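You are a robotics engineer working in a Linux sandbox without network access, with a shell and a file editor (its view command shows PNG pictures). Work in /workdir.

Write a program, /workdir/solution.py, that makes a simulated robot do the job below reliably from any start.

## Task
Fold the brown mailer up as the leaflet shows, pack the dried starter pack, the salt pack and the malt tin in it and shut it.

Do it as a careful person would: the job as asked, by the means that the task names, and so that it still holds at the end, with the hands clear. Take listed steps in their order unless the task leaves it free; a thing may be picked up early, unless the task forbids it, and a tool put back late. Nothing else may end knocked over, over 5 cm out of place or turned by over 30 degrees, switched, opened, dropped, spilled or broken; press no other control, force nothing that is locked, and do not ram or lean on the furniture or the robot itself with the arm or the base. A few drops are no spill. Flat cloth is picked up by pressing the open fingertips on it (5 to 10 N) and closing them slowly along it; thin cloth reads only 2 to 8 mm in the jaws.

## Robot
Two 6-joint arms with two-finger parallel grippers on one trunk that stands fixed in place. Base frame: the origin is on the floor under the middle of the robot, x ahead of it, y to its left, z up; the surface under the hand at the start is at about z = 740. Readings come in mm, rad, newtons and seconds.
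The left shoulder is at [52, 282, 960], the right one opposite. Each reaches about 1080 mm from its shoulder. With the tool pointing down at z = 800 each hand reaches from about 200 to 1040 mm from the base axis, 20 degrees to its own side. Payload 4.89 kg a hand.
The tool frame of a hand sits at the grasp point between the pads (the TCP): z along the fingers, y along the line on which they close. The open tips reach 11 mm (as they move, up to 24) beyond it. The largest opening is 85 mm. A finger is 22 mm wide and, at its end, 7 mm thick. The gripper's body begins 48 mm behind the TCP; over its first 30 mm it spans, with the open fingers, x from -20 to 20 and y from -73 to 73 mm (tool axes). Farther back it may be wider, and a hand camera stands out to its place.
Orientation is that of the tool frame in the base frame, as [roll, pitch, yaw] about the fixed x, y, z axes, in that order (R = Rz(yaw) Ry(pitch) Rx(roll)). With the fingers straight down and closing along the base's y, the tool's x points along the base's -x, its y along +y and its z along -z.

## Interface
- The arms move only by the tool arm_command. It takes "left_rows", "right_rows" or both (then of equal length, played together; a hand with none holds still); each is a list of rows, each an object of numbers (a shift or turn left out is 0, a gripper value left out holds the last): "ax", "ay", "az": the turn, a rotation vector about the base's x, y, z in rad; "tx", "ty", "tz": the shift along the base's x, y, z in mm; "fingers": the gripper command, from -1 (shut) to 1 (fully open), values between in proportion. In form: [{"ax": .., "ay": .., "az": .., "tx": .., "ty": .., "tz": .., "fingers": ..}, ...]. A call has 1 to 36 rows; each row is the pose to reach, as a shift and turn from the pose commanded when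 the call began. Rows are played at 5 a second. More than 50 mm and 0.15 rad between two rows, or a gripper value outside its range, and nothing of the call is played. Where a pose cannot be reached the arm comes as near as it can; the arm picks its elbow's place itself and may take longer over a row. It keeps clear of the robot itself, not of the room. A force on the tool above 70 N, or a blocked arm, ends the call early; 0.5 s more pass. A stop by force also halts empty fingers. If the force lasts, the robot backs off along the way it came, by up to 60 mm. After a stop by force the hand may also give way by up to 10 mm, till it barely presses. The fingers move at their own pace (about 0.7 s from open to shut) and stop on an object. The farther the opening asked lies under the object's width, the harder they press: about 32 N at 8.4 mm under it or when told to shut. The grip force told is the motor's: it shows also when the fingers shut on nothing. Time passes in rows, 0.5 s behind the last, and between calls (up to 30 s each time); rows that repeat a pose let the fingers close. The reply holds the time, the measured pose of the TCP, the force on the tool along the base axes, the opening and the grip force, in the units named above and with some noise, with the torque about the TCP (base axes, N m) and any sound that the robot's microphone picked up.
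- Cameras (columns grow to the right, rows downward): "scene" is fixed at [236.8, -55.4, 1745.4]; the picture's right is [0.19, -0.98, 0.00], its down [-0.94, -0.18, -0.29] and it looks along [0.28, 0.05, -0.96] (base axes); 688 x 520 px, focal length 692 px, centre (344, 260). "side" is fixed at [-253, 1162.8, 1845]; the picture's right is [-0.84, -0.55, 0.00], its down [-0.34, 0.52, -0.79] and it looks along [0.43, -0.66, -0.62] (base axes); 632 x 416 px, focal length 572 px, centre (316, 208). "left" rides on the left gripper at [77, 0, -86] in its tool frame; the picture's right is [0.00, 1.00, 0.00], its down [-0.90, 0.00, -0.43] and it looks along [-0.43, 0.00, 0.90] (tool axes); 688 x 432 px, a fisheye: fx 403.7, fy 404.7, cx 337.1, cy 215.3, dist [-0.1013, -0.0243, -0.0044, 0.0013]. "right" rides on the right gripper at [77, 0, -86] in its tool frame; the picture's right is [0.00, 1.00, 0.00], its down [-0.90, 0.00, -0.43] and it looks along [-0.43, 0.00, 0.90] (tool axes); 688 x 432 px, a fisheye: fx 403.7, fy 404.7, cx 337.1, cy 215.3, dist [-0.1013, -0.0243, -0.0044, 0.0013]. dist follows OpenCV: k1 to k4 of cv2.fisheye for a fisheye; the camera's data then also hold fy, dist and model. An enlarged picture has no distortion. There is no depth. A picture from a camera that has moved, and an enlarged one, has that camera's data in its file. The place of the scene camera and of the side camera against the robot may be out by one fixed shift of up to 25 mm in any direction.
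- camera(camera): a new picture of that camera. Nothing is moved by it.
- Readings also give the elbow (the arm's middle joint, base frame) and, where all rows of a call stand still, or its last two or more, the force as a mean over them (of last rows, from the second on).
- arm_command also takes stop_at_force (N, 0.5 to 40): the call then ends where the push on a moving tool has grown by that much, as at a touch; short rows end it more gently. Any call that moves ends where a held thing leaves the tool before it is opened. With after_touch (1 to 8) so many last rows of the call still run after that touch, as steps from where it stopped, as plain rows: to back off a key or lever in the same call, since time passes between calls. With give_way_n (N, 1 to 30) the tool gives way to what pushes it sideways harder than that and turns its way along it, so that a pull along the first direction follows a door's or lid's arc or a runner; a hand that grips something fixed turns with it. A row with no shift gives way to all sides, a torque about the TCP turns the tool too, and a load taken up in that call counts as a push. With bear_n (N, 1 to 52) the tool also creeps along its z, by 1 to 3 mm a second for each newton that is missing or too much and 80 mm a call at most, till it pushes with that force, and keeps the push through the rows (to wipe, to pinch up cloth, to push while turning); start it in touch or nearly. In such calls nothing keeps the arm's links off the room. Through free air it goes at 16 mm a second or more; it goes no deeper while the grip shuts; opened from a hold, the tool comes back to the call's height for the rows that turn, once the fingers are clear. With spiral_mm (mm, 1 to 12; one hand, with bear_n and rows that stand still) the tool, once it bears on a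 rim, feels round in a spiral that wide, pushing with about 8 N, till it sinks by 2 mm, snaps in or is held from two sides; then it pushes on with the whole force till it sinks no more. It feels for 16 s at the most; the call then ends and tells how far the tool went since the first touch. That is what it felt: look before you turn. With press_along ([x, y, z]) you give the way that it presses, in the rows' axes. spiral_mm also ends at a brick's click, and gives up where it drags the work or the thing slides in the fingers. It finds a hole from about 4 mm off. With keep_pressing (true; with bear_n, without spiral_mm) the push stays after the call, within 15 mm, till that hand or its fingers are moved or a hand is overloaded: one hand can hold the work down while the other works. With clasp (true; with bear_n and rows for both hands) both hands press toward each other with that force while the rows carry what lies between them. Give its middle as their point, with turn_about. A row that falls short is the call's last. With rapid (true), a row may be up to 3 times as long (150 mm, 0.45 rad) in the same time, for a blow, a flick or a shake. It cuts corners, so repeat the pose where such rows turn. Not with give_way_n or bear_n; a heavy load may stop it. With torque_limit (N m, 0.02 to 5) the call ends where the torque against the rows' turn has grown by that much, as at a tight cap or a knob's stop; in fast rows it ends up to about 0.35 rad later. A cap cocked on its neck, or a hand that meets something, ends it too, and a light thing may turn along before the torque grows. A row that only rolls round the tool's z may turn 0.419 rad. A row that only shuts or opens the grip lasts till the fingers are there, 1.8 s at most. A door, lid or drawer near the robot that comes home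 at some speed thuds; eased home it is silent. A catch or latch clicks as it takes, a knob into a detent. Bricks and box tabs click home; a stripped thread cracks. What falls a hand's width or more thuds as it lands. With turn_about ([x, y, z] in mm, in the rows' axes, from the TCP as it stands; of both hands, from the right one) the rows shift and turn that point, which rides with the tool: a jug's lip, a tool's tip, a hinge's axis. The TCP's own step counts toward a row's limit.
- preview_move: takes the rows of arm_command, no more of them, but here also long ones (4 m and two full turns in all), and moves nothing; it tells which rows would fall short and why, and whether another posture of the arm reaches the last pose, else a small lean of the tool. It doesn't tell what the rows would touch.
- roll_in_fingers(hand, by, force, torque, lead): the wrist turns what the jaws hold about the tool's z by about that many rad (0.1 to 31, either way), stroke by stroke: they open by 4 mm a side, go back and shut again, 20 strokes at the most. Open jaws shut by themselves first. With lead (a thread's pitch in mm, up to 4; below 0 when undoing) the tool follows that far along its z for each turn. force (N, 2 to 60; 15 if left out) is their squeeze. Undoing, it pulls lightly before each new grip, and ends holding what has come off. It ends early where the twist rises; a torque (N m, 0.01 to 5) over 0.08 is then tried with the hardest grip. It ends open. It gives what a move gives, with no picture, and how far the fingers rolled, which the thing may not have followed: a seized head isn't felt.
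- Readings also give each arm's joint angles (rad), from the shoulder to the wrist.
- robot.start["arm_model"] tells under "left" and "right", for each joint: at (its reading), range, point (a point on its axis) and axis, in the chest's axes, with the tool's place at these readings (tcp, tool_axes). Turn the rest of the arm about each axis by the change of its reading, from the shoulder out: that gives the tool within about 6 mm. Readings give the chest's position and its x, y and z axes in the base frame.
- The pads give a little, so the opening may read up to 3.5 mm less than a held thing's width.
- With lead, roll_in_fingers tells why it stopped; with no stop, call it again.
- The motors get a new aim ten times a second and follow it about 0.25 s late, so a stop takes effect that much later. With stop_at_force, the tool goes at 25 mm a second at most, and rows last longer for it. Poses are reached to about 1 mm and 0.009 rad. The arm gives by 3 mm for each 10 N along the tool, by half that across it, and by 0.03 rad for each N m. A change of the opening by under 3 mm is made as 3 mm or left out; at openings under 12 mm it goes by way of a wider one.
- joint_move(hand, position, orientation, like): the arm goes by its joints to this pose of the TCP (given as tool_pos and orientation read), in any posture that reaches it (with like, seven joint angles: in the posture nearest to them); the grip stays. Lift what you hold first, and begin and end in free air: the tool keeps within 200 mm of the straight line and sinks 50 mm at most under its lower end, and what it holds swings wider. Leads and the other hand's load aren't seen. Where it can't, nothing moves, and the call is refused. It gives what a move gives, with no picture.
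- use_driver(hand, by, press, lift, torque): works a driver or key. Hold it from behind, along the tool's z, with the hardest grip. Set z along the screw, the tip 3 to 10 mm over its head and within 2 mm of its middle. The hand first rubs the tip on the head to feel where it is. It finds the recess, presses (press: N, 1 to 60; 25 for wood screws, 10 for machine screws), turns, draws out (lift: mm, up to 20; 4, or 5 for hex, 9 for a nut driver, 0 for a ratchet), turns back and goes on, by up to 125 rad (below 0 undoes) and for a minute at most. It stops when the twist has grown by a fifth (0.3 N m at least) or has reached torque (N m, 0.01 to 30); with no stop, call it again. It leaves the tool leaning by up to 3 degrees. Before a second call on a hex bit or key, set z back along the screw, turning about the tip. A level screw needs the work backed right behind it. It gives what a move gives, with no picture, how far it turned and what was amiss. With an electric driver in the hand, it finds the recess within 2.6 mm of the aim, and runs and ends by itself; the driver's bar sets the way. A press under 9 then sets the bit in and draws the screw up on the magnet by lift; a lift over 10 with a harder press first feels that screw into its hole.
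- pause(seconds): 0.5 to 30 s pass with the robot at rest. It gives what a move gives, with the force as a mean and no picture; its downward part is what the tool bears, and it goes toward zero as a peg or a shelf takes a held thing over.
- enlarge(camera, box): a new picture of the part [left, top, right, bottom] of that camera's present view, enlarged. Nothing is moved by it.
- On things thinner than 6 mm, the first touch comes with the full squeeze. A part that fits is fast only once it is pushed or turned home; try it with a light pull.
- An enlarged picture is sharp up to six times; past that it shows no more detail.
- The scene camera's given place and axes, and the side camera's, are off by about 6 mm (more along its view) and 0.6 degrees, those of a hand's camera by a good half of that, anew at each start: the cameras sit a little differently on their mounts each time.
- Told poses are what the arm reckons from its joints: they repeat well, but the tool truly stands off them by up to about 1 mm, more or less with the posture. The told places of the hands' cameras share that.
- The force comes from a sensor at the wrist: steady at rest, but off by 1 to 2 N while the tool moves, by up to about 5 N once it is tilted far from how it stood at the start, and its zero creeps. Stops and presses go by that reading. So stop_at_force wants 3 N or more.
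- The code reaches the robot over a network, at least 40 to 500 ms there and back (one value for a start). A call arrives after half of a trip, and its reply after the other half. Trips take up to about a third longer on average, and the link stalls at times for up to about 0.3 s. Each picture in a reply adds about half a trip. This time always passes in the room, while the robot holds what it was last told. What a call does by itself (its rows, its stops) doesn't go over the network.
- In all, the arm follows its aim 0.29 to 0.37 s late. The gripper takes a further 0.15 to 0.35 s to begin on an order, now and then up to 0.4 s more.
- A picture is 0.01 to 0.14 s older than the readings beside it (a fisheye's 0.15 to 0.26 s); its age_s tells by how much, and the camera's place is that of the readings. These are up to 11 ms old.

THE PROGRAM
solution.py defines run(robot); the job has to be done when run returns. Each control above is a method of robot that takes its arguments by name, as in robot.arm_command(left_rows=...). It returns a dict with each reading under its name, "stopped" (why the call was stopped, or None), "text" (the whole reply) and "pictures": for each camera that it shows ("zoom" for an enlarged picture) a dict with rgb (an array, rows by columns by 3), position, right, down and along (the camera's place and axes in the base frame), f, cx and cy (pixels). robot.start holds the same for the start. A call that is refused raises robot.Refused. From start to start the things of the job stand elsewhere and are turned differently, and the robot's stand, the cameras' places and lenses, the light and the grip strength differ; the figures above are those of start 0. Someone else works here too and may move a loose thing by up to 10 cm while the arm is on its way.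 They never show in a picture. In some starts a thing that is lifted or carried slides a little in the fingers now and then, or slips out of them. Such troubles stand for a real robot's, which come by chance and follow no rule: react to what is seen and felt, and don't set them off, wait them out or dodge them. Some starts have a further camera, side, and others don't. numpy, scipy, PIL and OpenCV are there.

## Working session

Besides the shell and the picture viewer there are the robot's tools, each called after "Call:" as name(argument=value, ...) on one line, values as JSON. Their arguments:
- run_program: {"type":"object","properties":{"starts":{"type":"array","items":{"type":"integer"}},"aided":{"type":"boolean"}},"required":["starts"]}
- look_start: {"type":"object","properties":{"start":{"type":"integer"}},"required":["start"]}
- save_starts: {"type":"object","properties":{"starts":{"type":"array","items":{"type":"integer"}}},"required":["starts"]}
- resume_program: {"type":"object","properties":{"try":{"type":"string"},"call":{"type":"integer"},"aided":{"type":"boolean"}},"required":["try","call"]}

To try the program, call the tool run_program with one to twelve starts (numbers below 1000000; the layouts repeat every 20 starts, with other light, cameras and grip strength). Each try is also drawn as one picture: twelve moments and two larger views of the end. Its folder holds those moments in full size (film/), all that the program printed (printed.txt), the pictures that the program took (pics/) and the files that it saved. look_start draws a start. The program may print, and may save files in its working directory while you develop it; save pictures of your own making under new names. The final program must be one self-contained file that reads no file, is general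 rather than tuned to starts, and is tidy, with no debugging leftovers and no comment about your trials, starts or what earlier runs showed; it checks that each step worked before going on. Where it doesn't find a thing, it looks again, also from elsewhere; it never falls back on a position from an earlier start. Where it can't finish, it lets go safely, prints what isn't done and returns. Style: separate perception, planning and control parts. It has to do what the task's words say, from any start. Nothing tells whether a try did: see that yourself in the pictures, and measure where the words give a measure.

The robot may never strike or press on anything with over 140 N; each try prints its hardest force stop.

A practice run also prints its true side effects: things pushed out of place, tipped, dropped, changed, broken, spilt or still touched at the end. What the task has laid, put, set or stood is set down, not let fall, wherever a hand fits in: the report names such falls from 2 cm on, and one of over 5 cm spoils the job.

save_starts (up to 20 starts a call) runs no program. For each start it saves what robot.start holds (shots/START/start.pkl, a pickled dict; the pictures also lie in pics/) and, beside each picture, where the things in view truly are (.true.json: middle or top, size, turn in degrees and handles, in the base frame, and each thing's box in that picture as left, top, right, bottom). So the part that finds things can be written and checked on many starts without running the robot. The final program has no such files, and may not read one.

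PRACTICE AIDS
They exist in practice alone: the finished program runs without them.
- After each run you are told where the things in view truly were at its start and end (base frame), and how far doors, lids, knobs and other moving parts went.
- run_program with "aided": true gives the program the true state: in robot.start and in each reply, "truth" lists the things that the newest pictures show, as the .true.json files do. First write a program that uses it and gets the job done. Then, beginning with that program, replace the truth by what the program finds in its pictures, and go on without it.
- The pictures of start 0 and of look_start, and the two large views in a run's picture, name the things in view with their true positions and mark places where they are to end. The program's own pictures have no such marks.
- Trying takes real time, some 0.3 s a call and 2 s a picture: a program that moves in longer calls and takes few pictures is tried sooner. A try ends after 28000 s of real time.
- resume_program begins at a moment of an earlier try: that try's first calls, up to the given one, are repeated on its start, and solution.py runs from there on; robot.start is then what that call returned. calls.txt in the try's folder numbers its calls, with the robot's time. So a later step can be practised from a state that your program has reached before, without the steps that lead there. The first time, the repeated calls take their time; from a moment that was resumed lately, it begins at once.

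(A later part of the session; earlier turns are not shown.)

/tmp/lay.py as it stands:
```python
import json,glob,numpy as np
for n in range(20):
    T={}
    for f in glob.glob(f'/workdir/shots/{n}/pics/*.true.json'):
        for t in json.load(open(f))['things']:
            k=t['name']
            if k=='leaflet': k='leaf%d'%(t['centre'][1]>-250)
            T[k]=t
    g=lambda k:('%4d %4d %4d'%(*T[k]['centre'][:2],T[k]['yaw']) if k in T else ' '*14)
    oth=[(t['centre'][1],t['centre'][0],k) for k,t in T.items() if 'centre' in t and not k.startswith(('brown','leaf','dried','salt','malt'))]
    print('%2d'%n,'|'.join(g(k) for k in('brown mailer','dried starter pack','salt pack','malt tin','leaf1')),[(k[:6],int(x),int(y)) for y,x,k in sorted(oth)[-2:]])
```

```bash
cd /workdir; cat src/b_vision.py
```

```text
# ======================================================================================
# Perception: colours, outlines and the estimate of where things are
# ======================================================================================

TABLE, ROBOT_FRONT = 740.0, 160.0
CAMERAS = ("scene", "left", "right")


def ramp(values, zero, one):
    return np.clip((values - zero) / (one - zero), 0, 1)


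def plane_grid(centre, half, cell, z):
    """Points of a level plane round `centre`, x growing with the first index and y with the second."""
    x, y = (c + cell * np.arange(-int(h / cell), int(h / cell) + 1) for c, h in zip(centre, np.broadcast_to(half, 2)))
    return np.stack(np.broadcast_arrays(x[:, None], y[None, :], z), -1)


def paint(outlines, shape):
    """A mask of the filled outlines, which are given as (column, row) points."""
    mask = np.zeros(shape, np.uint8)
    for outline in outlines:
        cv2.fillPoly(mask, [np.round(np.clip(outline, -2e4, 2e4) * 16).astype(np.int32)], 1, shift=4)
    return mask


def sample(image, pixels):
    """The image's values at these (column, row) points; zero outside it."""
    return ndimage.map_coordinates(image, [pixels[..., 1], pixels[..., 0]], order=1)


class View:
    """A picture, with its colours told apart from those of the table's wood."""

    def __init__(self, camera, picture, error):
        self.camera, self.picture, self.error = camera, picture, error
        self.told = Frame(picture["position"], np.column_stack([picture[k] for k in ("right", "down", "along")]))
        self.shape = picture["rgb"].shape[:2]
        logs = np.log(cv2.GaussianBlur(picture["rgb"].astype(np.float32), (0, 0), 0.9) + 6)
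        self.red, self.yellow, self.light = self._against_table(logs[..., 0] - logs[..., 1], logs[..., 1] - logs[..., 2], logs[..., 1])
        self.table = ramp(self.red, 0.036, 0.018) * (self.red > -0.04) * (np.abs(self.yellow) < 0.1) * (self.light > -1.1)
        self.card = ramp(self.red, 0.018, 0.036) * (self.red < 0.3) * (np.abs(self.yellow - 0.14) < 0.2) * (self.light > -1.7)

    def _against_table(self, red, yellow, light):
        """The wood's hue drifts with its brightness; this follows that drift and takes it out."""
        pixels = self.project(plane_grid((480, 100), (260, 700), 7, TABLE).reshape(-1, 3))
        pixels = pixels[self.holds(pixels)]
        if len(pixels) < 100:
            return red - 9, yellow - 9, light - 9
        values = np.column_stack([sample(each, pixels) for each in (red, yellow, light)])
        some = values[::len(values) // 500 + 1]
        alike = np.exp(-np.sum(((some[:, None] - some) / (0.02, 0.04, 0.15)) ** 2, -1))
        usual = some[np.argmax(alike.sum(1) * np.exp(3 * some[:, 2]) * ramp(some[:, 1], 0.08, 0.18))]
        curve = {0: usual}
        for step in [*range(1, 12), *range(-1, -22, -1)]:
            guess = curve[step - np.sign(step)] * (1, 1, 0) + (0, 0, usual[2] + 0.05 * step)
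            near = values[np.all(np.abs(values - guess) < (0.02, 0.05, 0.025), axis=1)]
            curve[step] = np.r_[np.median(near[:, :2], axis=0), guess[2]] if len(near) > 25 else guess
            curve[step][0] = min(curve[step][0], usual[0] + 0.04)
        reds, yellows, lights = np.array([curve[step] for step in sorted(curve)]).T
        return red - np.interp(light, lights, reds), yellow - np.interp(light, lights, yellows), light - usual[2]

    def pose(self, error=None):
        """Where the camera truly is; the error of a hand's camera rides with it."""
        error = self.error if error is None else error
        mount = np.eye(3) if self.camera == "scene" else self.told.axes
        spin = Rotation.from_rotvec(mount @ np.radians(error[3:])).as_matrix()
        return Frame(self.told.origin + mount @ error[:3], spin @ self.told.axes)

    def project(self, points, error=None):
        local, lens = self.pose(error).local(points), self.picture
        if lens.get("model") == "fisheye":
            radius = np.hypot(local[..., 0], local[..., 1]) + 1e-9
            angle = np.minimum(np.arctan2(radius, local[..., 2]), 1.25)
            scale = angle * np.polyval([*lens["dist"][::-1], 1], angle ** 2) / radius
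        else:
            scale = 1 / np.maximum(local[..., 2], 1)
        return local[..., :2] * scale[..., None] * (lens["f"], lens.get("fy", lens["f"])) + (lens["cx"], lens["cy"]) - 0.5

    def holds(self, pixels):
        return np.all((pixels > 3) & (pixels < np.array(self.shape[::-1]) - 4), axis=-1)

    def evidence(self, name):
        """For each pixel: 1 where it looks like this thing, -1 where like its ground, 0 where like neither."""
        if name == "mailer":
            return self.card - self.table
        if name == "malt tin":
            thing = (self.red > 0.33) & (self.yellow < 0.12) & (self.light > -2.2)
        elif name == "salt pack":
            thing = (self.red < -0.17) & (self.yellow < -0.33) & (self.light > -2.0)
        else:
            thing = ramp(self.red, -0.008, -0.022) * (self.red > -0.13) * (np.abs(self.yellow) < 0.1) * (self.light > -0.9)
        return thing - (self.table + self.card) * (1 - thing)

    def search(self, name, outlines, near, reach, yaws, cell):
        """Scores a shape at the places round the frame `near`, turned by each of the yaws."""
        eye, level = self.pose().origin, near.origin[2] + outlines[-1][0, 2]

        def shadow(yaw):
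            shapes = [(near * Frame.level(0, 0, 0, yaw)).world(each) for each in outlines]
            return [(eye + (p - eye) * ((level - eye[2]) / (p[:, 2:] - eye[2])) - near.origin)[:, 1::-1] / cell for p in shapes]

        shadows = [shadow(yaw) for yaw in yaws]
        half = int(max(np.abs(np.vstack(each)).max() for each in shadows)) + 8
        spots = plane_grid(near.origin[:2], np.asarray(reach) + half * cell + 0.01, cell, level)
        flat = sample(self.evidence(name), self.project(spots)).astype(np.float32)
        scores = []
        for each in shadows:
            inside = paint([outline + half for outline in each], (2 * half + 1,) * 2)
            rim = cv2.dilate(inside, np.ones((13, 13), np.uint8)) - inside
            pattern = (0.6 * inside / inside.sum() - 0.4 * rim / rim.sum()).astype(np.float32)
            scores.append(cv2.matchTemplate(flat, pattern, cv2.TM_CCORR))
        return Matches(np.array(scores), near, yaws, cell)


class Matches:
    """The scores of a search, by yaw and place."""

    def __init__(self, scores, near, yaws, cell):
        self.scores, self.near, self.yaws, self.cell = scores, near, yaws, cell
        self.middle = np.array(scores.shape) // 2

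    def best(self):
        """The frame that fits best and its score. The next call gives the best one elsewhere."""
        k, i, j = np.unravel_index(np.argmax(self.scores), self.scores.shape)
        score, far = float(self.scores[k, i, j]), int(40 / self.cell)
        self.scores[:, max(i - far, 0):i + far, max(j - far, 0):j + far] = -1
        shift = vec(i - self.middle[1], j - self.middle[2], 0) * self.cell
        return (self.near * Frame.level(0, 0, 0, self.yaws[k])).moved(shift), score

    def unmoved(self):
        """The best score close to the frame round which was searched."""
        return float(self.scores[tuple(slice(m - 1, m + 2) for m in self.middle)].max())


class Tracker:
    """A Kalman estimate of the mailer's pose and creases together with how each camera truly sits.

    It is measured by the edges at which the card stands out against the table."""

    POSE, ANGLES, SHAPE = slice(0, 6), slice(6, 6 + len(CREASES)), 6 + len(CREASES)
    ENDS = np.cumsum([len(face) for name in PANELS for face in FLAT_FACES[name]])

    def __init__(self):
        self.state = np.zeros(self.SHAPE + 6 * len(CAMERAS))
        spread = [0] * self.SHAPE + [16] * 3 + [0.6] * 3 + ([3] * 3 + [0.35] * 3) * 2
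        self.covariance = np.diag(np.square(spread))
        self.locked = set()

    @property
    def frame(self):
        return Frame.level(*self.state[:2], TABLE, self.state[5])

    def angle(self, crease):
        return self.state[6 + CREASES.index(crease)]

    def error(self, camera, state=None):
        first = self.SHAPE + 6 * CAMERAS.index(camera)
        return (self.state if state is None else state)[first:first + 6]

    def outlines(self, state=None):
        state = self.state if state is None else state
        pose = Frame(state[:3] + UP * TABLE, turn(UP, state[5]) @ Rotation.from_euler("xy", state[3:5], degrees=True).as_matrix())
        return [pose.world(face) for face in mailer_faces(state[self.ANGLES])]

    def _reset(self, index, value, spread):
        self.state[index] = value
        self.covariance[index, :] = self.covariance[:, index] = 0
        self.covariance[index, index] = spread ** 2

    def put(self, frame, spread=5.0):
        """Starts anew from a rough place of the mailer."""
        for index, pair in enumerate(zip((*frame.origin[:2], 0, 0, 0, frame.yaw), (spread, spread, 0.4, 0.25, 0.25, spread / 3))):
            self._reset(index, *pair)
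        for crease in CREASES:
            self.expect(crease, self.angle(crease), 1.5 if abs(self.angle(crease)) < 20 or crease in self.locked else 5.0)

    def expect(self, crease, angle, spread):
        self._reset(6 + CREASES.index(crease), angle, spread)

    def agreement(self, views, state):
        """How much more card than table lies inside the mailer's outline, in square millimetres."""
        outlines, total = self.outlines(state), 0.0
        for view in views:
            mask = paint([view.project(each) for each in outlines], view.shape)
            pixel = np.linalg.norm(view.told.origin - self.frame.origin) / view.picture["f"]
            total += np.sum(view.evidence("mailer")[mask > 0]) * pixel ** 2
        return total

    def scan(self, views, crease):
        """Finds the angle of one crease from afar; where the pictures don't tell, the expected one stays."""
        index, expected = 6 + CREASES.index(crease), self.angle(crease)
        angles = np.r_[expected, np.arange(0, 101, 7)]
        states = np.tile(self.state, (len(angles), 1))
        states[:, index] = angles
        scores = [self.agreement(views, state) - 6 * abs(state[index] - expected) for state in states]
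        self.expect(crease, angles[int(np.argmax(scores))], 5.0)

    def _edges(self, view, state, narrowing):
        """Outline points that lie on the silhouette: how far off the seen edge is, and how the state moves them."""
        place = lambda points, at: view.project(points, self.error(view.camera, at))
        outlines = self.outlines(state)
        drawn = [place(each, state) for each in outlines]
        mask = paint([each * 3 + 1 for each in drawn], (view.shape[0] * 3, view.shape[1] * 3))
        pixels = np.vstack(drawn)
        normals = np.vstack([np.roll(each, -1, 0) - np.roll(each, 1, 0) for each in drawn])[:, ::-1] * (1, -1)
        normals /= np.linalg.norm(normals, axis=1, keepdims=True) + 1e-9
        clear = lambda side: sum(sample(mask, (pixels + side * far * normals) * 3 + 1) for far in (0.7, 3, 6)) == 0
        outward = clear(1).astype(int) - clear(-1)
        chosen = np.flatnonzero((outward != 0) & view.holds(pixels))
        pixels, normals = pixels[chosen], normals[chosen] * outward[chosen, None]
        points = np.vstack(outlines)[chosen]
        rates = np.zeros((len(chosen), len(state)))
        for index in range(len(state)):
            nudged = state + 0.05 * (np.arange(len(state)) == index)
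            moved = np.vstack(self.outlines(nudged))[chosen] if index < self.SHAPE else points
            rates[:, index] = np.sum((place(moved, nudged) - pixels) * normals, 1) / 0.05
        span = np.clip(3 * narrowing * np.sqrt(np.sum(rates @ self.covariance * rates, 1)), 3, 40)

        offsets, evidence = np.arange(-44, 44.1, 0.5), view.evidence("mailer")
        across = pixels[:, None] + normals[:, None] * offsets[:, None]
        profile = np.mean([sample(evidence, across + (normals[:, ::-1] * (side, -side))[:, None]) for side in (-1.5, 0, 1.5)], 0)
        inner = ndimage.correlate1d(profile, np.r_[np.linspace(1, 2, 7), np.zeros(8)] / 10.5)
        outer = ndimage.correlate1d(profile, np.r_[np.zeros(8), np.linspace(2, 1, 7)] / 10.5)
        strength = (inner - outer) * (inner > 0.4) * (outer < -0.4) * (np.abs(offsets) <= span[:, None])
        best = np.argmax(strength * (1 - 0.3 * (offsets / span[:, None]) ** 2), 1)
        seen = strength[np.arange(len(best)), best] > 0
        scale = view.picture["f"] / np.linalg.norm(points - view.told.origin, axis=1)
        weights = seen / (2 * scale + 2) ** 2 / (1 + (offsets[best] / np.maximum(span / 3, 1.2)) ** 2)
        return rates, offsets[best], weights, seen

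    def update(self, views):
        """Fits the estimate to these pictures; returns the length of edge (mm) that bears it out."""
        self.covariance[self.SHAPE:, self.SHAPE:] += np.diag(np.square([0.1] * 3 + [0.01] * 3 + ([0.35] * 3 + [0.04] * 3) * 2))
        known, state = np.linalg.inv(self.covariance), self.state.copy()
        for narrowing in (1, 0.8, 0.6, 0.4, 0.25, 0.15, 0.1, 0.05):
            rates, offsets, weights, seen = (np.concatenate(each) for each in zip(*[self._edges(view, state, narrowing) for view in views]))
            information = known + rates.T * weights @ rates
            state += np.linalg.solve(information, rates.T @ (weights * offsets) + known @ (self.state - state))
        length = 5.0 * np.sum(seen & (np.abs(offsets) < 2))
        if length < 400:
            raise Trouble("the mailer is not where it was expected")
        self.state[:], self.covariance = state, np.linalg.inv(information)
        return length


class TableMap:
    """Where the table is free, where its near edge runs and where the leaflet bars the way."""

    CELL = 8.0
    SPOTS = plane_grid((520, 150), (440, 650), CELL, TABLE)

    def __init__(self, views, mailer, things):
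        x, y = self.SPOTS[..., 0], self.SPOTS[..., 1]
        seen = lambda mask: np.max([sample(mask(view), view.project(self.SPOTS)) for view in views], 0) > 0.5
        cover = lambda outlines: paint([self.cells(each) for each in outlines], x.shape) > 0
        own = ndimage.binary_dilation(cover(mailer), iterations=2)
        self.edge = self._near_edge(seen(lambda view: view.table * (view.light > -0.35)) | own)
        free = ndimage.median_filter(seen(lambda view: view.table) | own | (x < self.edge + 12), 3)
        free &= ~cover(things) & (x > ROBOT_FRONT)
        self.clearance = self.CELL * (ndimage.distance_transform_edt(free) - ndimage.distance_transform_edt(~free)).astype(np.float32)
        broad = ndimage.binary_opening(ndimage.binary_closing(~free, iterations=3), np.ones((5, 15)))
        self.back = x[broad & (np.abs(y - 200) < 170) & (x > self.edge + 250)].min(initial=x.max())

    def cells(self, points):
        """The (column, row) of these points in the map."""
        return (np.asarray(points) - self.SPOTS[0, 0])[..., 1::-1] / self.CELL

    def _near_edge(self, table):
        """For each cell, the x of the straight line at which the table begins."""
        x, y = self.SPOTS[..., 0], self.SPOTS[..., 1]
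        lines = [first + slope * y for first in np.arange(120, 480, 4) for slope in np.arange(-0.04, 0.05, 0.02)]
        return max(lines, key=lambda line: np.sum(table * ((np.abs(x - line - 20) < 20) * 1.0 - (np.abs(x - line + 20) < 20))))


class Eyes:
    """Takes the pictures and finds the mailer and the things in them."""

    def __init__(self, robot):
        self.robot, self.tracker = robot, Tracker()
        self.scene = None

    def view(self, camera):
        view = View(camera, self.robot.camera(camera=camera)["pictures"][camera], self.tracker.error(camera))
        if camera == "scene":
            self.scene = view
        return view

    def zoom(self, point, width):
        """An enlarged scene picture, so many millimetres wide, round a point."""
        size = np.array(self.scene.shape[::-1])
        box = size * min(1, width * self.scene.picture["f"] / np.linalg.norm(point - self.scene.told.origin) / size[0])
        corner = np.clip(self.scene.project(point) - box / 2, 0, size - box)
        picture = self.robot.enlarge(camera="scene", box=[int(each) for each in (*corner, *(corner + box))])["pictures"]["zoom"]
        return View("scene", picture, self.tracker.error("scene"))

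    def _match_mailer(self, view, near, reach, span):
        outlines = mailer_faces(self.tracker.state[Tracker.ANGLES])[::2]
        return view.search("mailer", outlines[::-1], near, reach, np.arange(-span, span + 1, 3.0), 4)

    def seek_mailer(self):
        """The mailer's rough place, anywhere on the table."""
        frame, score = self._match_mailer(self.view("scene"), Frame.level(470, 200, TABLE, 0), (320, 450), 180).best()
        if score < 0.4:
            raise Trouble("the mailer was not found")
        return frame

    def gauge_hand(self, hand, rough, first):
        """Learns from a picture of the flat blank how this hand's camera sits."""
        view = self.view(hand)
        if first:
            self.tracker.put(self._match_mailer(view, rough, 70, 6).best()[0])
        self.tracker.update([view])

    def gauge_scene(self, rough):
        """Learns how the scene camera sits, in whose newest picture the blank seemed to lie at `rough`."""
        self.tracker.error("scene")[:2] += (self.tracker.frame.origin - rough.origin)[:2]
        self.tracker.update([self.scene])

    def measure_mailer(self, expected, cameras, creases):
        """The mailer's exact place. The creases named may stand at any angle, the others about as before."""
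        views = [self.zoom(expected.world((0, 40, 40)), 600)] + [self.view(camera) for camera in cameras]
        before = {crease: self.tracker.angle(crease) for crease in creases}

        def settle(frame):
            self.tracker.put(frame)
            for crease, angle in before.items():
                self.tracker.expect(crease, angle, 5.0)
            for crease in creases:
                self.tracker.scan(views, crease)

        settle(expected)
        matches = self._match_mailer(views[0], expected, 130, 45)
        unmoved, (elsewhere, score) = matches.unmoved(), matches.best()
        if score > unmoved + 0.06:
            settle(elsewhere)
        self.tracker.update(views)
        return self.tracker.frame

    def match_thing(self, view, name, near, reach, cell):
        outlines = [thing_outline(name, z) for z in np.linspace(0, THING_HEIGHT, 4)]
        return view.search(name, outlines, near, reach, np.arange(-90, 90, 2.0 * cell) if THINGS[name][1] else [0], cell)

    def seek_thing(self, name):
        """Likely places of a thing anywhere in the newest scene picture, the likeliest first."""
        matches = self.match_thing(self.scene, name, Frame.level(480, 50, TABLE, -90), (320, 500), 2.5)
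        places = [matches.best() for _ in range(3)]
        return [frame for frame, score in places if score > max(0.3, places[0][1] - 0.25)]

    def measure_thing(self, name, near):
        """The thing's exact place as the right hand's camera sees it, or None."""
        view = self.view("right")
        rough = self.match_thing(view, name, near, 130, 2.5).best()[0]
        frame, score = self.match_thing(view, name, rough, 10, 1.0).best()
        return frame if score > 0.45 else None

    def sees_inside(self, name, box):
        """Whether the thing lies in the box."""
        view = self.zoom(box.world((0, 0, 30)), 320)
        frame, score = self.match_thing(view, name, box.moved(UP * CARD), 80, 2.0).best()
        return score > 0.3 and bool(np.all(np.abs(box.local(frame.origin)[:2]) < (72, 38)))
```

```bash
cd /workdir; cat rep/full.py; cat rep/seen.py; wc -l rep/sim.py; cat /tmp/dry/15/log.txt | cut -c1-220; python3 /tmp/lay.py 2>/dev/null | cut -c1-200
```

```text
"""Runs solution.py on the stand-in with pictures: full.py layout [hook.py]; leaves /tmp/dry/N/log.txt, rec.pkl, film.png"""
from seen import *
import runpy,os,time
np.set_printoptions(precision=1,suppress=True,linewidth=200)
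n=int(sys.argv[1]); os.makedirs(f'/tmp/dry/{n}',exist_ok=True); os.chdir(f'/tmp/dry/{n}'); s=Seen(n); t0=time.time()
G={'__name__':'x'}; exec(compile(open('/workdir/solution.py').read(),'solution.py','exec'),G); REC=[]; S={}
old=G.get('tweak')
def tweak(j,spy):
    S['j']=j; S['spy']=spy; say=spy.say
    def say2(*a):
        h={' '.join(map(str,k)) for k in s.S['hits']}; s.S['hits']={}; m=s.S['maxf']; s.S['maxf']=0
        say(*a,*(['HITS',h] if h else []),*(['maxF %.0f'%m] if m>25 else []))
        if a[0]=='look': s.snap(str(spy.n))
    spy.say=say2
    if old: old(j,spy)
G['tweak']=tweak; track=s.track
def tr(aim):
    j=S.get('j')
    if j and j.box and j.steps: REC.append((j.steps[0][0],dict(j.folder.doing),sys._getframe(5).f_code.co_name,(j.box.origin,j.box.axes),dict(aim),{h:s.S['q'][h].copy() for h in H}))
    track(aim)
s.track=tr; s.view=[((-550,-450,380),(0,20,70),dict(fov=46,W=300,Hh=220))]
if len(sys.argv)>2: exec(open(sys.argv[2]).read())
G['run'](s); pickle.dump(REC,open('rec.pkl','wb')); s.frames and s.sheet('film.png',5,30)
r=s.reply(); b=r['truth'][0]; B=G['Frame'].level(*b['centre'],b['yaw'])
print(n,'sim %.0f real %.0f'%(s.S['t'],time.time()-t0),{k:round(v) for k,v in s.angles().items() if abs(v-90)>4},[B.local(t['centre']).round() for t in r['truth'][1:4]])
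"""The stand-in with rendered pictures, camera errors and the real layouts."""
from sim import *
import json,glob
def layout(n):
    T={}
    for f in glob.glob(f'/workdir/shots/{n}/pics/*.true.json'):
        for t in json.load(open(f))['things']:
            if t['name']!='leaflet' or t['centre'][1]>-250: T[t['name']]=t
    g=lambda k:(*T[k]['centre'][:2],T[k]['yaw'])
    edge=[180,284,180,284,236,228,284,180,332,233,180,276,231,188,284,284,235,185,188,180][n]
    L={1:(870,-40,-90),5:(815,130,-90),6:(830,160,-90),11:(835,90,-90),13:(755,180,-90),15:(849,69,-87)}.get(n) or g('leaflet')
    return dict(mailer=g('brown mailer'),items=[g(k) for k in ITEMS],leaflet=(L[0],L[1],L[2]+90)),edge
class Seen(Sim):
    def __init__(s,n,seed=0):
        kw,s.edge=layout(n); s.real=pickle.load(open(f'/workdir/shots/{n}/start.pkl','rb')); s.wall=kw['leaflet'][0]+105; r=np.random.default_rng(seed+n); s.ready=False
        s.err={'scene':np.r_[r.normal(0,11,3),r.normal(0,.4,3)],**{h:np.r_[r.normal(0,2,3),r.normal(0,.25,3)] for h in H}}; s.rng=r; s.rays={}
        super().__init__(**kw); s.ready=True; s.extra()
        c=s.col=np.zeros((s.m.ngeom+1,3))+(.15,.15,.17)
        for i,g in enumerate(s.gname):
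            c[i]={'table':(.80,.70,.52),'leaflet':(.85,.85,.85),'malt tin':(.5,.12,.12),'salt pack':(.15,.3,.5),'dried starter pack':(.86,.78,.58)}.get(g,(.56,.43,.28) if g in [p[0] for p in PAN] else c[i])
    def extra(s): s.start.update({k:s.real[k] for k in('arm_model','chest position','chest axes')})
    def load(s,x): super().load(x); s.extra()
    def picture(s,camera,box=None):
        if not s.ready: return {}
        p={k:v for k,v in s.real['pictures'][camera].items() if k!='rgb'}; Hh,W=s.real['pictures'][camera]['rgb'].shape[:2]; e=s.err[camera]
        if camera=='scene': R=np.column_stack([p[k] for k in('right','down','along')]); M=np.eye(3); pos=np.array(p['position'])
        else:
            b=s.d.body(camera); T=b.xmat.reshape(3,3); a=np.radians(25.5); R=M=T@np.array([[0,1,0],[-np.cos(a),0,-np.sin(a)],[-np.sin(a),0,np.cos(a)]]).T; pos=b.xpos/K+T@[77,0,-86]
            p.update(position=pos,right=R[:,0],down=R[:,1],along=R[:,2])
        if box: k=W/(box[2]-box[0]); p.update(f=p['f']*k,cx=(p['cx']-box[0])*k,cy=(p['cy']-box[1])*k)
        x,y=np.meshgrid((np.arange(W//2)*2+1-p['cx'])/p['f'],(np.arange(Hh//2)*2+1-p['cy'])/p.get('fy',p['f']))
        if camera=='scene': D=np.dstack([x,y,1+0*x])
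        else:
            rr=np.hypot(x,y)+1e-9; th=np.linspace(0,1.3,200); th=np.interp(rr,th*np.polyval([*p['dist'][::-1],1],th**2),th); D=np.dstack([x/rr*np.sin(th),y/rr*np.sin(th),np.cos(th)])
        D=D@(Rot.from_rotvec(M@np.radians(e[3:])).as_matrix()@R).T; D/=np.linalg.norm(D,axis=2,keepdims=True); eye=(pos+M@e[:3])*K
        n=x.size; gid=np.zeros(n,np.int32); dist=np.zeros(n); nr=np.zeros(3*n); hide=[s.m.geom(f'{camera} {g}').id for g in('cam','stalk')] if camera!='scene' else []
        s.m.geom_group[hide]=2; mujoco.mj_kinematics(s.m,s.d); mujoco.mj_multiRay(s.m,s.d,eye,D.ravel(),np.array([1,1,0,0,0,0],np.uint8),True,-1,gid,dist,nr,n,5.); s.m.geom_group[hide]=0
        col=s.col[gid].copy(); hit=(eye+D.reshape(-1,3)*dist[:,None])/K; tb=gid==s.m.geom('table').id
        col[tb&(hit[:,0]<s.edge)]=(.36,.33,.30); col[tb&(hit[:,0]>s.wall)]=(.6,.6,.6); col*=(.62+.38*np.abs(nr.reshape(-1,3)@[-.35,.3,.89]))[:,None]
        im=cv2.resize(col.reshape(*x.shape,3),(W,Hh))*255+s.rng.normal(0,1.2,(Hh,W,3)); p['rgb']=np.clip(im,0,255).astype(np.uint8); s.last=p['rgb']; return p
    def enlarge(s,camera,box): return dict(stopped=None,text='',pictures={'zoom':s.picture(camera,box)},truth=s.reply()['truth'])
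    def reply(s,stopped=None):
        r=super().reply(stopped); r['text']=r['text'].replace('sound: a click','heard: click'); return r
    def place(s,name,dx,dy,dyaw=0):
        q=s.d.joint(name).qpos; q[:2]+=np.array([dx,dy])*K; r=Rot.from_euler('z',dyaw,degrees=True)*Rot.from_quat(np.roll(q[3:],-1)); q[3:]=np.roll(r.as_quat(),1); mujoco.mj_forward(s.m,s.d)
228 rep/sim.py
  21 t 31 map edge 284 back 752 {'malt': ['382 -255 -90'], 'drie': ['510 -118 -100'], 'salt': ['632 -125 -175']} sc 0.85,0.27,0.18,0.90,0.39,0.20,0.92,0.20,0.19
  21 t 31 gauged 438 126 -105 err(-0.1 0.1 -0.0) [[-18.2, -13.6, 2.3, -0.0, 0.0, 0.3], [-1.9, 0.1, 1.2, 0.3, 0.1, -0.1], [0.7, -0.3, 1.8, 0.3, 0.1, 0.4]] 
  21 t 31 plan left -60 [-1.7 -4.7 -8.7] 
  24 t 37   hold_down right err(-0.1 0.1 -0.0) R[ 0.1  0.4 41.3] w-0.0  maxF 41 
  25 t 37 look 438 126 -105 L1675 err(0.1 0.0 -0.0) sc 0.73
  34 t 56   prise_front_wall left err(0.6 -1.3 0.7) fw=59 R[ 0.1  1.1 41.2] w-0.0  maxF 41 
  41 t 67 look 440 126 -106 L1725 err(0.1 -0.1 -0.0) maxF 41 sc 0.96
  44 t 67 map edge 284 back 752 {'malt': ['382 -255 -90'], 'drie': ['510 -118 -100'], 'salt': ['632 -125 -175']} sc 0.85,0.27,0.18,0.89,0.40,0.20,0.92,0.19,0.18
  44 t 67 station walls 392 238 -90 
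  44 t 67 plan slide right 8 of 8 392 238 -90 
  48 t 78   carry right err(-1.4 -0.5 0.2) fw=86 R[ 4.8  0.3 10. ] w2.6  
  50 t 81   slide right err(-1.2 -20.3 -0.1) fw=59  
  54 t 87 look 412 236 -90 L1670 err(0.6 0.1 -0.0) sc 0.85
  62 t100   hold_front right err(-0.1 -1.4 -0.0) fw=87 R[ 0.5  3.1 16.1] w2.6  
  65 t125   fold_front_wall  err(0.0 0.0 0.0) lfe=-3 rfe=-3 R[-0.   0.1 -0.1] w2.6  
  67 t125 look 413 236 -90 L2350 err(0.4 0.2 0.0) sc 0.76
  67 t125   hold_front right err(0.4 0.2 0.0) R[-0.   0.1 -0.1] w2.6  
  71 t134   scoop left err(-1.0 -0.3 0.8) tilt6 fw=94 R[2.2 0.2 2.7] w2.6  
  76 t142   hold_down right err(-2.1 -5.9 1.4) fw=81 bw=8 lid=5 R[ 0.4  1.2 27. ] w-0.0  maxF 27 
  81 t153   hold_down right err(-2.4 -5.7 1.5) bw=44 lid=0 R[-0.4 -0.  22.9] w70.0  maxF 27 
  88 t188   fold_back_wall  err(-2.4 -2.2 0.5) bw=75 lid=6  
  91 t188 look 414 233 -91 L4010 err(0.1 -0.2 -0.1) sc 0.92
  91 t188 station sides 448 262 -90 
  94 t188 look 415 233 -91 L3985 err(-0.0 -0.1 -0.1) sc 0.96
  98 t194   hold_front right err(-0.0 -0.0 -0.0) fw=88 R[-0.  -0.1  4.8] w2.6  
 100 t194 look 415 233 -91 L1790 err(0.0 0.1 -0.1) sc 0.70
 102 t198   carry right err(-0.1 0.7 -0.1) R[ 0.9 -1.7  3.4] w2.6  
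 105 t199 look 448 262 -90 L1770 err(0.0 0.3 -0.0) sc 0.68
 109 t211   fold_ear left err(-0.4 -0.2 0.2) lbe=82 R[ 0.3 -0.   0.7] w2.6  
 113 t222   fold_ear left err(-0.4 -0.0 -0.1) lfe=88 R[-0.1 -0.1  0.2] w2.6  
 116 t224 look 448 261 -90 L1820 err(0.0 0.2 -0.0) sc 0.68
 122 t229 look 448 261 -90 L3365 err(0.1 0.2 -0.1) fw=81 sc 0.96
 126 t235   hold_front left err(0.0 -0.0 -0.0) fw=88 L[-0.  -0.1  4.8] w2.6  
 128 t235 look 448 261 -90 L2040 err(0.2 0.1 -0.1) sc 0.80
 132 t247   fold_ear right err(0.7 -0.1 -0.3) rbe=83 L[-0.3  0.1  1.1] w2.6  
 136 t257   fold_ear right err(0.6 0.2 -0.0) rfe=87 L[ 0.1 -0.2  0.2] w2.6  
 139 t260 look 448 261 -90 L1935 err(0.4 0.1 -0.1) [rbe~88/83] sc 0.79
 143 t268   scoop right err(1.7 -0.2 -0.4) row=12 rwt=5 riw=5 L[-2.8  0.2  3.2] w2.6  
 146 t278   raise_side right err(0.5 0.2 -0.1) row=46 rwt=0 riw=0 L[ 0.1 -0.   0. ] w2.6  
 148 t278 look 448 262 -90 L1730 err(0.3 0.3 -0.0) [rbe~88/83] sc 0.79
 154 t282 look 448 261 -90 L3220 err(0.4 0.2 -0.1) fw=81 sc 0.96
 158 t288   hold_front right err(0.4 0.0 -0.0) fw=88 R[-0.  -0.2  4.8] w2.6  
 160 t288 look 449 261 -90 L2060 err(0.3 0.2 -0.0) sc 0.73
 164 t297   scoop left err(-0.3 -0.0 0.1) low=12 lwt=5 liw=5 R[ 2.6 -0.   4.3] w2.6  
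 167 t306   raise_side left err(0.1 0.1 0.0) low=46 lwt=0 liw=0 R[0.1 0.  1.2] w2.6  
 169 t306 look 449 261 -90 L1605 err(0.1 0.1 -0.1) sc 0.72
 175 t311 look 449 261 -90 L3145 err(0.3 0.1 -0.1) fw=81 sc 0.95
 180 t319   hold_back left err(0.4 4.1 -0.0) bw=86 L[-0.   0.3  4.8] w2.8  
 183 t331   roll right err(0.3 4.5 0.0) fw=84 rbe=89 row=88 rwt=78 riw=77 L[0.3 0.2 1.8] w2.8 R[-1.9  0.   1.5] w52.2  
 192 t360 !! seat the right tab did not click into its slot err(-1.9 4.7 -0.2) rwt=63 riw=105 L[1.  0.1 1.3] w2.8 R[-1.2 -0.1  0. ] w26.1 maxF 45 
 201 t374 !! look the mailer is not where it was expected err(-59.6 926.9 -82.2) tilt39 bw=82 rwt=53 riw=92 HITS {'left spr tuck flap'} sc -0.18
 202 t374 end err(-59.6 926.9 -82.2) tilt39 [bw~76/82] [rwt~0/53] [riw~0/92] sc 0.15
 0  428  206 -155| 306 -229   21| 437 -137  -87| 525 -181  129| 753  144  -88 [('lid di', 490, -310), ('jar se', 395, -300)]
 1  558   76   34| 604 -110  169| 504 -219  -39| 591 -244  177|               [('lid di', 590, -410), ('jar se', 495, -400)]
 2  294  229  -82| 270 -150   84| 517   30  -13| 402  -20  114| 766  174  -91 [('lid di', 490, -260), ('jar se', 395, -250)]
 3  460  281    1| 476  -79   37| 432   39 -177| 509 -169   22| 854  206  -87 [('lid di', 590, -260), ('jar se', 495, -250)]
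 4  382  115  -25| 330 -101    0| 487  -98   31| 594 -118 -118| 797  129  -93 [('lid di', 540, -310), ('jar se', 445, -300)]
 5  415  243  -15| 334  -53   18| 523  -31   23| 300   48  123|               [('lid di', 540, -210)]
 6  461  383  -62| 340   76  114| 504  -16  157| 607  -55 -163|               [('lid di', 590, -210), ('jar se', 495, -200)]
 7  346  205  -56| 537 -163    2| 309 -123  -22| 446 -111  141| 737   30  -96 [('lid di', 490, -310), ('jar se', 395, -300)]
 8  497  162  115| 432 -210  -78| 678 -174 -174| 585 -120   95| 907   69  -94 [('lid di', 640, -310), ('jar se', 545, -300)]
 9  447  167   -5| 365  -16 -142| 590  -28  178| 457 -138 -106| 797  151  -84 [('lid di', 540, -310), ('jar se', 445, -300)]
10  363  209  -85| 502 -206   98| 321 -210  114| 298 -125   75| 724   26  -97 [('lid di', 490, -360)]
11  442  252  -27| 569 -131 -146| 349  -48  -32| 484  -43 -100|               [('lid di', 590, -260), ('jar se', 495, -250)]
12  439  241 -108| 321 -150 -120| 378  -28  -34| 488  -95  145| 803  163  -94 [('lid di', 540, -260), ('jar se', 445, -250)]
13  427  122   11| 274  -76 -179| 440 -134   10| 503  -47  -96|               [('lid di', 490, -260), ('jar se', 395, -250)]
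14  492   61 -103| 350 -181   -8| 361 -266   61| 685 -149   -5| 858   91  -90 [('lid di', 590, -360), ('jar se', 495, -350)]
15  438  126 -105| 510 -119  171| 635 -127   94| 382 -257  127|               [('lid di', 590, -360), ('jar se', 495, -350)]
16  468  216   32| 516 -213  -66| 412    3 -110| 625   36  170| 804   62  -90 [('lid di', 540, -310), ('jar se', 445, -300)]
17  352  225  -91| 280  -66 -133| 403  -46  -62| 516  -57    0| 756  227  -91 [('lid di', 490, -210)]
18  449  197  132| 245 -171  161| 328  -99 -178| 502  -42   90| 744  222  -88 [('lid di', 490, -260), ('jar se', 395, -250)]
19  297  175  -90| 323 -164    4| 487 -151  -68| 515   -9  152| 743   99  -96 [('lid di', 490, -260), ('jar se', 395, -250)]
```

```bash
cd /workdir; grep -n "def hold_back" -A22 src_ctx4/e_fold.py; grep -n "def roll" -A48 src_ctx4/e_fold.py; cat runs/022_start15/printed.txt | cut -c1-200 | head -60
```

```text
75:    def hold_back(self, hand, slack=76.0):
76-        """Pinches the top of the lid and stands the back wall upright by it."""
77-        s = SIDE[hand]
78-
79-        def pose(wall, lid):
80-            crease = vec(s * 45, HALF_DEPTH, CARD / 2) + WALL * vec(0, cos(wall), sin(wall))
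81-            return Frame(crease, turn(U, wall + lid - 90)) * tip_at(vec(0, 0, 93), stance(s * U, s * 10), CARD)
82-
83-        self.travel(hand, [(pose(slack, 1).drawn_back(100).moved(vec(0, -110, 0)), 80), pose(slack, 1).drawn_back(100), pose(slack, 1)])
84-        self.hands.grip(hand, 0)
85-        self.pinching.add(hand)
86-        self.move(hand, [pose(a, np.interp(a, (slack, 91), (1, 3))) for a in sweep(slack, 91, 4)])
87-        self.hands.press(hand, self.hands.aim[hand], 5)
88-
89-    def back_stop(self):
90-        """Sets the left fingertips behind the box, so that it can't slide away from the other hand."""
91-        stop = tip_against(vec(0, HALF_DEPTH + CARD / 2 - 2, 26), -V, turn(UP, -38) @ stance(U, -52))
92-        self.travel("left", [(stop.drawn_back(150).moved(vec(-60, 0, 30)), 0), stop.drawn_back(60), stop.moved(V * 6)])
93-        self.move("left", [stop])
94-        self.way_out["left"] = [V * 8, -stop.axes[:, 2] * 90 + V * 8]
95-
96-    def let_go(self, hand):
97-        eased = self.box.inverse() * self.hands.pose(hand)
225:    def roll(self, hand, gap=52.0, radius=37.0):
226-        s = SIDE[hand]
227-        axes = lambda lean: stance(-V, s * lean, -10)
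228-
229-        def pose(outer, top):
230-            """The inner fingertip on the inner wall; it keeps its place there, as sliding would curl the finger."""
231-            way = lambda a: vec(s * cos(a), 0, sin(a))
232-            touch = (vec(s * HALF_LENGTH, -4, CARD / 2) + WALL * way(outer) + 7 * way(outer + min(top, 90))
233-                     + radius * way(outer + top) + CARD / 2 * way(outer + top - 90))
234-            back = np.interp(outer + top, (130, 190), (PAD_THICKNESS, 0))
235-            return finger_at(touch, -s * U, axes(np.interp(outer + top, (90, 180, 244), (32, 22, 0))), gap, back)
236-
237-        start = pose(34, 0)
238-        self.travel(hand, [(start.moved(vec(s * 55, 0, 40)), gap), start.moved(vec(s * 40, 0, 0))])
239-        path = [pose(a, 0) for a in sweep(44, 90, 8)] + [pose(90, a) for a in sweep(10, 154, 8)]
240-        self.move(hand, path, step=9)
241-        self.pinching.add(hand)
242-        self.mark('rolled')
243-
244-    def seat(self, hand):
245-        """Squeezes the doubled wall and works it down until its tab clicks into the slot."""
246-        pinch = tip_at(vec(SIDE[hand] * 90, -4, 24), stance(-V, 0, -10), 10)
247-        clicks = self.hands.clicks
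248-        for depth in (15, 18, 21):
249-            self.move(hand, [(pinch, 0)] * 12)
250-            for _ in range(2):
251-                if self.hands.opening(hand) > 11.5:
252-                    self.hands.grip(hand, 26)
253-                    self.hands.grip(hand, 0)
254-            self.mark('squeezed')
255-            self.move(hand, [pinch.moved(-UP * depth)] * 2, step=3)
256-            self.mark('pushed')
257-            loose = [(pinch.moved(-UP * 4), 14)] * 6 + [(pinch.moved(-UP * 4), 10.7)] * 6
258-            self.move(hand, loose + [pinch.moved(-UP * 9)] * 3 + [(pinch.moved(-UP * 4), 26)] * 4)
259-            self.mark('loose')
260-            if self.hands.clicks > clicks:
261-                self.move(hand, [(pinch, 0)] * 6)
262-                return
263-        raise Trouble(f"the {hand} tab did not click into its slot")
264-
265-    # --- packing ---
266-    def pick(self, item, width, grasp):
267-        """Takes a thing across its width, with the tool at `grasp` in the thing's frame."""
268-        self.hands.travel("right", [(item * grasp.moved(UP * 110), width + 26), item * grasp.moved(UP * 30)])
269-        self.hands.move("right", [item * grasp], step=20)
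270-        self.hands.grip("right", width - 6)
271-        self.hands.travel("right", [item * grasp.moved(UP * 45)], step=30)
272-
273-    def put(self, grasp, width, u, v, gap):
start t289 420 280 -90.8  lfe=88 fw=88 low=44 lbe=87 bw=72 rfe=89 L[-0.5 -0.9  6.6] w2.8
  rolled t319 419 281 -90.9  rwt=98 row=90 riw=53 rbe=90 rlw=-2 lid=4 fw=86 bw=90 L[-1.5  0.8  7.7] w2.8 R[-1.7  0.2  2. ] w52.9
  squeezed t329 420 282 -91.3  rwt=70 riw=110 L[-3.  -0.4  7.4] w3.1 R[ 2.6 -0.3  0.1] w9.5
    > t331.3 heard: click
  pushed t331 420 282 -91.1  rwt=92 riw=89 fw=88 L[-3.7 -0.4  6.2] w3.1 R[ 6.2 -5.5 36.6] w9.5
  loose t336 420 281 -91.1  riw=91 rwt=89 L[-1.1 -0.5  8. ] w2.8 R[-0.4 -0.3 -0.3] w25.5
seated t339 420 280 -91.1   L[-0.6 -0.2  7.6] w2.8 R[-1.6  0.3 -0.5] w9.5
swap t344 419 280 -90.9 z744 tilt0 lid=1 R[-1.2 -0.5 -0.6] w9.5
  rolled t357 420 280 -90.9 z743 tilt0 lwt=99 low=90 liw=52 lfe=90 lbe=90 L[ 2.8 -0.4  1.6] w52.4 R[-2.8 -1.  -1.2] w9.5
  squeezed t360 420 280 -90.9 z742 tilt1 lwt=70 liw=110 L[ 0.8 -1.3  9. ] w9.2 R[-0.1 -0.4 -1.7] w9.5
    > t362.7 heard: click
  pushed t363 420 280 -90.9 z742 tilt1 liw=86 lwt=94 L[ 0.8 -6.1 38.4] w9.5 R[-1.7  0.5 -1.6] w9.5
  loose t368 419 280 -90.9 z743 tilt0 lwt=92 L[-1.1 -0.1 -0.2] w25.5 R[-0.7 -0.5 -0.2] w9.5
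seated t370 420 280 -90.9 z743 tilt0 liw=88 L[-0.8  0.1 -0.7] w9.5 R[ 0.2 -0.8 -0.1] w9.5
walls t380 420 280 -90.9  rwt=87
  held 45.9 18.9
[('dried', array([397.5,  96.8,   8. ]), 82), ('salt ', array([403.4, 221.9,   8. ]), 5), ('malt ', array([22.7, 19.6, 11. ]), 42)]
  held 44.5 18.6
    > t425.4 stopped in row 9 (right hand): the held thing left the tool; the commanded pose is now the measured one
[('dried', array([243. ,   2.2,   8. ]), 89), ('salt ', array([403.4, 221.9,   8. ]), 5), ('malt ', array([51.7, 19.1, 11. ]), 42)]
  held 40.0 19.3
[('dried', array([243. ,   2.2,   8. ]), 89), ('salt ', array([ 7. , -0.7, 11. ]), 90), ('malt ', array([51.7, 19.1, 11. ]), 42)]
[('dried', array([243. ,   2.2,   8. ]), 89), ('salt ', array([ 7. , -0.7, 11. ]), 90), ('malt ', array([51.7, 19.1, 11. ]), 42)]
packed t474 420 280 -90.9  
flap t502 418 280 -91.2 z742 tilt1  R[ 0.1 -0.3  6. ] w2.8
  wait t515 419 279 -91.7  llw=164 lid=-3 R[-1.   1.1  4. ] w3.1
lwing t520 419 280 -91.1  lid=-1 R[-0.7 -0.3  6.2] w2.8
  wait t547 419 280 -91.0  rlw=166 lid=-3 lwt=90 L[-0.1 -0.2  5.8] w3.1 R[-2.5 -2.9  1.6] w0.0
wings t558 419 280 -91.2  llw=97 rlw=98
stop t565 419 280 -90.8  lid=-1 L[-0.8  1.7  1.1] w0.0
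  flap in t574 423 279 -90.9  tf=106 lid=57 fw=90 R[ 1.6  2.3 11.6] w47.6
  opened t578 420 279 -90.8  tf=59 lid=62 R[-1.4  0.8  2.2] w80.4
  down t580 420 279 -90.8  tf=49 lid=86 rlw=96 R[1.1 1.5 9.6] w81.5
  wait t591 420 279 -90.8   L[-1.4  1.5  0.6] w0.0 R[0.5 0.9 9.2] w81.5
shut t599 421 279 -90.9   R[-1.6 -1.3  0.6] w85.1
  wait t620 421 279 -90.9   L[-0.1  0.2 -2.4] w0.0 R[-1.6 -1.2  0.9] w85.1
end t620 421 279 -90.9   L[-0.1  0.2 -2.4] w0.0 R[-1.6 -1.2  0.9] w85.1
```

```bash
cd /workdir; ls runs/022_start15 exp; cat runs/022_start15/solution.py 2>/dev/null | tail -70 | cut -c1-200
```

```text
exp:
e1.py
e2.py
e3.py
e4.py
e5.py
e6.py
e7.py
e8.py
e9.py
lib.py

runs/022_start15:
calls.txt
film
film.png
pics
printed.txt
shot_001.pkl
shot_002.pkl
shot_003.pkl
shot_004.pkl
shot_005.pkl
shot_006.pkl
shot_007.pkl
shot_008.pkl
shot_009.pkl
shot_010.pkl
shot_011.pkl
shot_012.pkl
shot_013.pkl
shot_014.pkl
shot_015.pkl
shot_016.pkl
shot_017.pkl
shot_018.pkl
shot_019.pkl
shot_020.pkl
shot_021.pkl
shot_022.pkl
shot_023.pkl
solution.py
        r=s.r.enlarge(camera=cam,box=box) if box else s.r.camera(camera=cam)
        s.j.hands.reply={**s.j.hands.reply,'truth':r.get('truth',[])}; s.log.append(dict(tag=tag,cam=cam,ang=dict(s.ang),reply={k:v for k,v in s.j.hands.reply.items() if k not in('pictures','arm_model
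        pickle.dump(s.log[-1],open('shot_%03d.pkl'%len(s.log),'wb')); s.log[-1]=None
        return r
    def zoom(s,cam,tag='',size=420,z=70):
        c=s.cams.get(cam) if hasattr(s,'cams') else None
        if c is None: s.cams=getattr(s,'cams',{}); c=s.cams[cam]=s.r.start['pictures'].get(cam) or s.r.camera(camera=cam)['pictures'][cam]
        d=s.j.box.world(vec(0,20,z))-c['position']; q=np.array([d@c['right'],d@c['down']])*c['f']/(d@c['along'])+[c['cx'],c['cy']]
        w=.5*c['f']*size/np.linalg.norm(d); H,W=c['rgb'].shape[:2]
        return s.shot(cam,tag,[max(0,int(q[0]-w)),max(0,int(q[1]-w*H/W)),min(W,int(q[0]+w)),min(H,int(q[1]+w*H/W))])
    def fit(s):
        T=s.truth(); A=[];B=[]
        for k,p in PIV.items():
            if k in T: A.append(p); B.append(T[k]['pivot'][:2])
        if 'brown mailer' in T:
            m=T['brown mailer']; A.append((0,0)); B.append(m['centre'][:2])
            for e in(-1,1): A.append((e*60,0)); B.append(np.array(m['centre'][:2])+e*60*vec(cos(m['yaw']),sin(m['yaw'])))
        if len(A)<2: return None
        A=np.array(A,float);B=np.array(B,float); a,b=(A-A.mean(0))@[1,1j],(B-B.mean(0))@[1,1j]; z=np.sum(b*a.conj()); z/=abs(z); c=B.mean(0)@[1,1j]-z*(A.mean(0)@[1,1j])
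        return Frame.level(c.real,c.imag,740,np.degrees(np.angle(z)))
    def locate(s): s.j.box=s.fit() or s.j.box
    def rep(s,tag):
        T=s.truth(); f=s.fit(); h=s.j.hands; now={short(k):round(v['now']) for k,v in T.items() if 'now' in v}
        ch={k:v for k,v in now.items() if abs(v-s.ang.get(k,0))>=2}; s.ang.update(ch); m=T.get('brown mailer',{})
        R=s.j.box.axes if s.j.box else np.eye(3)
        print(tag,'t%.0f'%h.reply['time'],'%.0f %.0f %.1f'%(*f.origin[:2],f.yaw) if f else '?','z%.0f tilt%.0f'%(m['centre'][2],m['tilt']) if m and (m['tilt']>.5 or m['centre'][2]>742) else '',' '.joi
              *['%s%s w%.1f'%(k[0].upper(),h.force(k)@R,h.opening(k))+('@%s'%s.j.box.local(h.pose(k).origin) if s.where and s.j.box else '') for k in SIDE if np.linalg.norm(h.force(k))>2 or k in s.j.p
    def step(s,tag,cam='side'):
        if cam: s.zoom(cam if cam in s.r.start['pictures'] else 'scene',tag)
        s.rep(tag); s.locate()
    def spy(s,*names):
        for name in names:
            def g(*a,f=getattr(s.j,name),name=name,**k):
                r=f(*a,**k); s.rep('  '+name); return r
            setattr(s.j,name,g)
    def listen(s):
        f=s.r.arm_command; h=s.j.hands
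        class R:
            def __getattr__(_,n): return getattr(s.r,n)
            def arm_command(_,**k):
                r=f(**k); x=' | '.join(l for l in r['text'].split('\n') if l.strip() and not l.startswith(('time','left_','right_','chest','left joints allow','right joints allow')))
                if x: print('    > t%.1f'%r['time'],x[:260],flush=True)
                return r
            def pause(_,**k):
                r=s.r.pause(**k); h.reply=r; s.rep('  wait'); return r
        h.robot=R()

def run(robot):
    j=Job(robot); a=Aid(robot,j); a.listen(); j.mark=lambda t:a.rep('  '+t)
    try: trial(robot,j,a,variant(robot) if 'scene' in robot.start['pictures'] else 0)
    except Trouble as e: print('TROUBLE',e); a.step('trouble')
def trial(robot,j,a,v):
    a.shot('left'); a.locate(); a.rep('start'); j.pinching={'left'}
    j.let_go('left'); j.hold_back('left'); a.shot('right')
    j.roll('right'); j.seat('right'); a.rep('seated')
    j.let_go('left'); a.step('swap'); j.roll('left'); j.seat('left'); a.rep('seated')
    j.let_go('left'); j.let_go('right'); a.step('walls'); a.zoom('scene','walls',300)
    def item(n):
        a.shot('scene',n); t=a.truth()[n]
        return Frame.level(*t['centre'][:2],740,-90 if 'tin' in n else -90+wrap(t['yaw']+180,180))
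    def show():
        print([(n[:5],j.box.local(t['centre']),round(wrap(t['yaw']-j.box.yaw,180))) for n,t in a.truth().items() if n[-4:] in('pack',' tin')])
    f=j.put
    def put(*x): print('  held',j.hands.opening('right'),j.hands.reply['right_gripper_force']); a.shot('right','held'); f(*x); a.shot('right','put'); show()
    j.put=put
    j.pack(item('malt tin'),46,20,0,10,22,21,32); j.pack(item('dried starter pack'),45,7,0,10,-22,-3,-27); j.pack(item('salt pack'),40,6,-11,8,6,1,0,2)
    j.park('right'); a.zoom('scene','packed',300); show(); a.step('packed')
    j.hold_front('right'); j.tuck_flap(); a.step('flap'); j.wing('left'); j.park('left'); a.step('lwing')
    j.let_go('right'); j.hold_under_flap('left'); j.wing('right'); j.park('right'); j.let_go('left'); a.step('wings'); a.zoom('scene','wings',300)
    j.back_stop(); a.step('stop'); j.shut_lid(); j.let_go('left'); a.step('shut'); j.hands.wait(20); a.zoom('scene','shut',300); a.rep('end')
```

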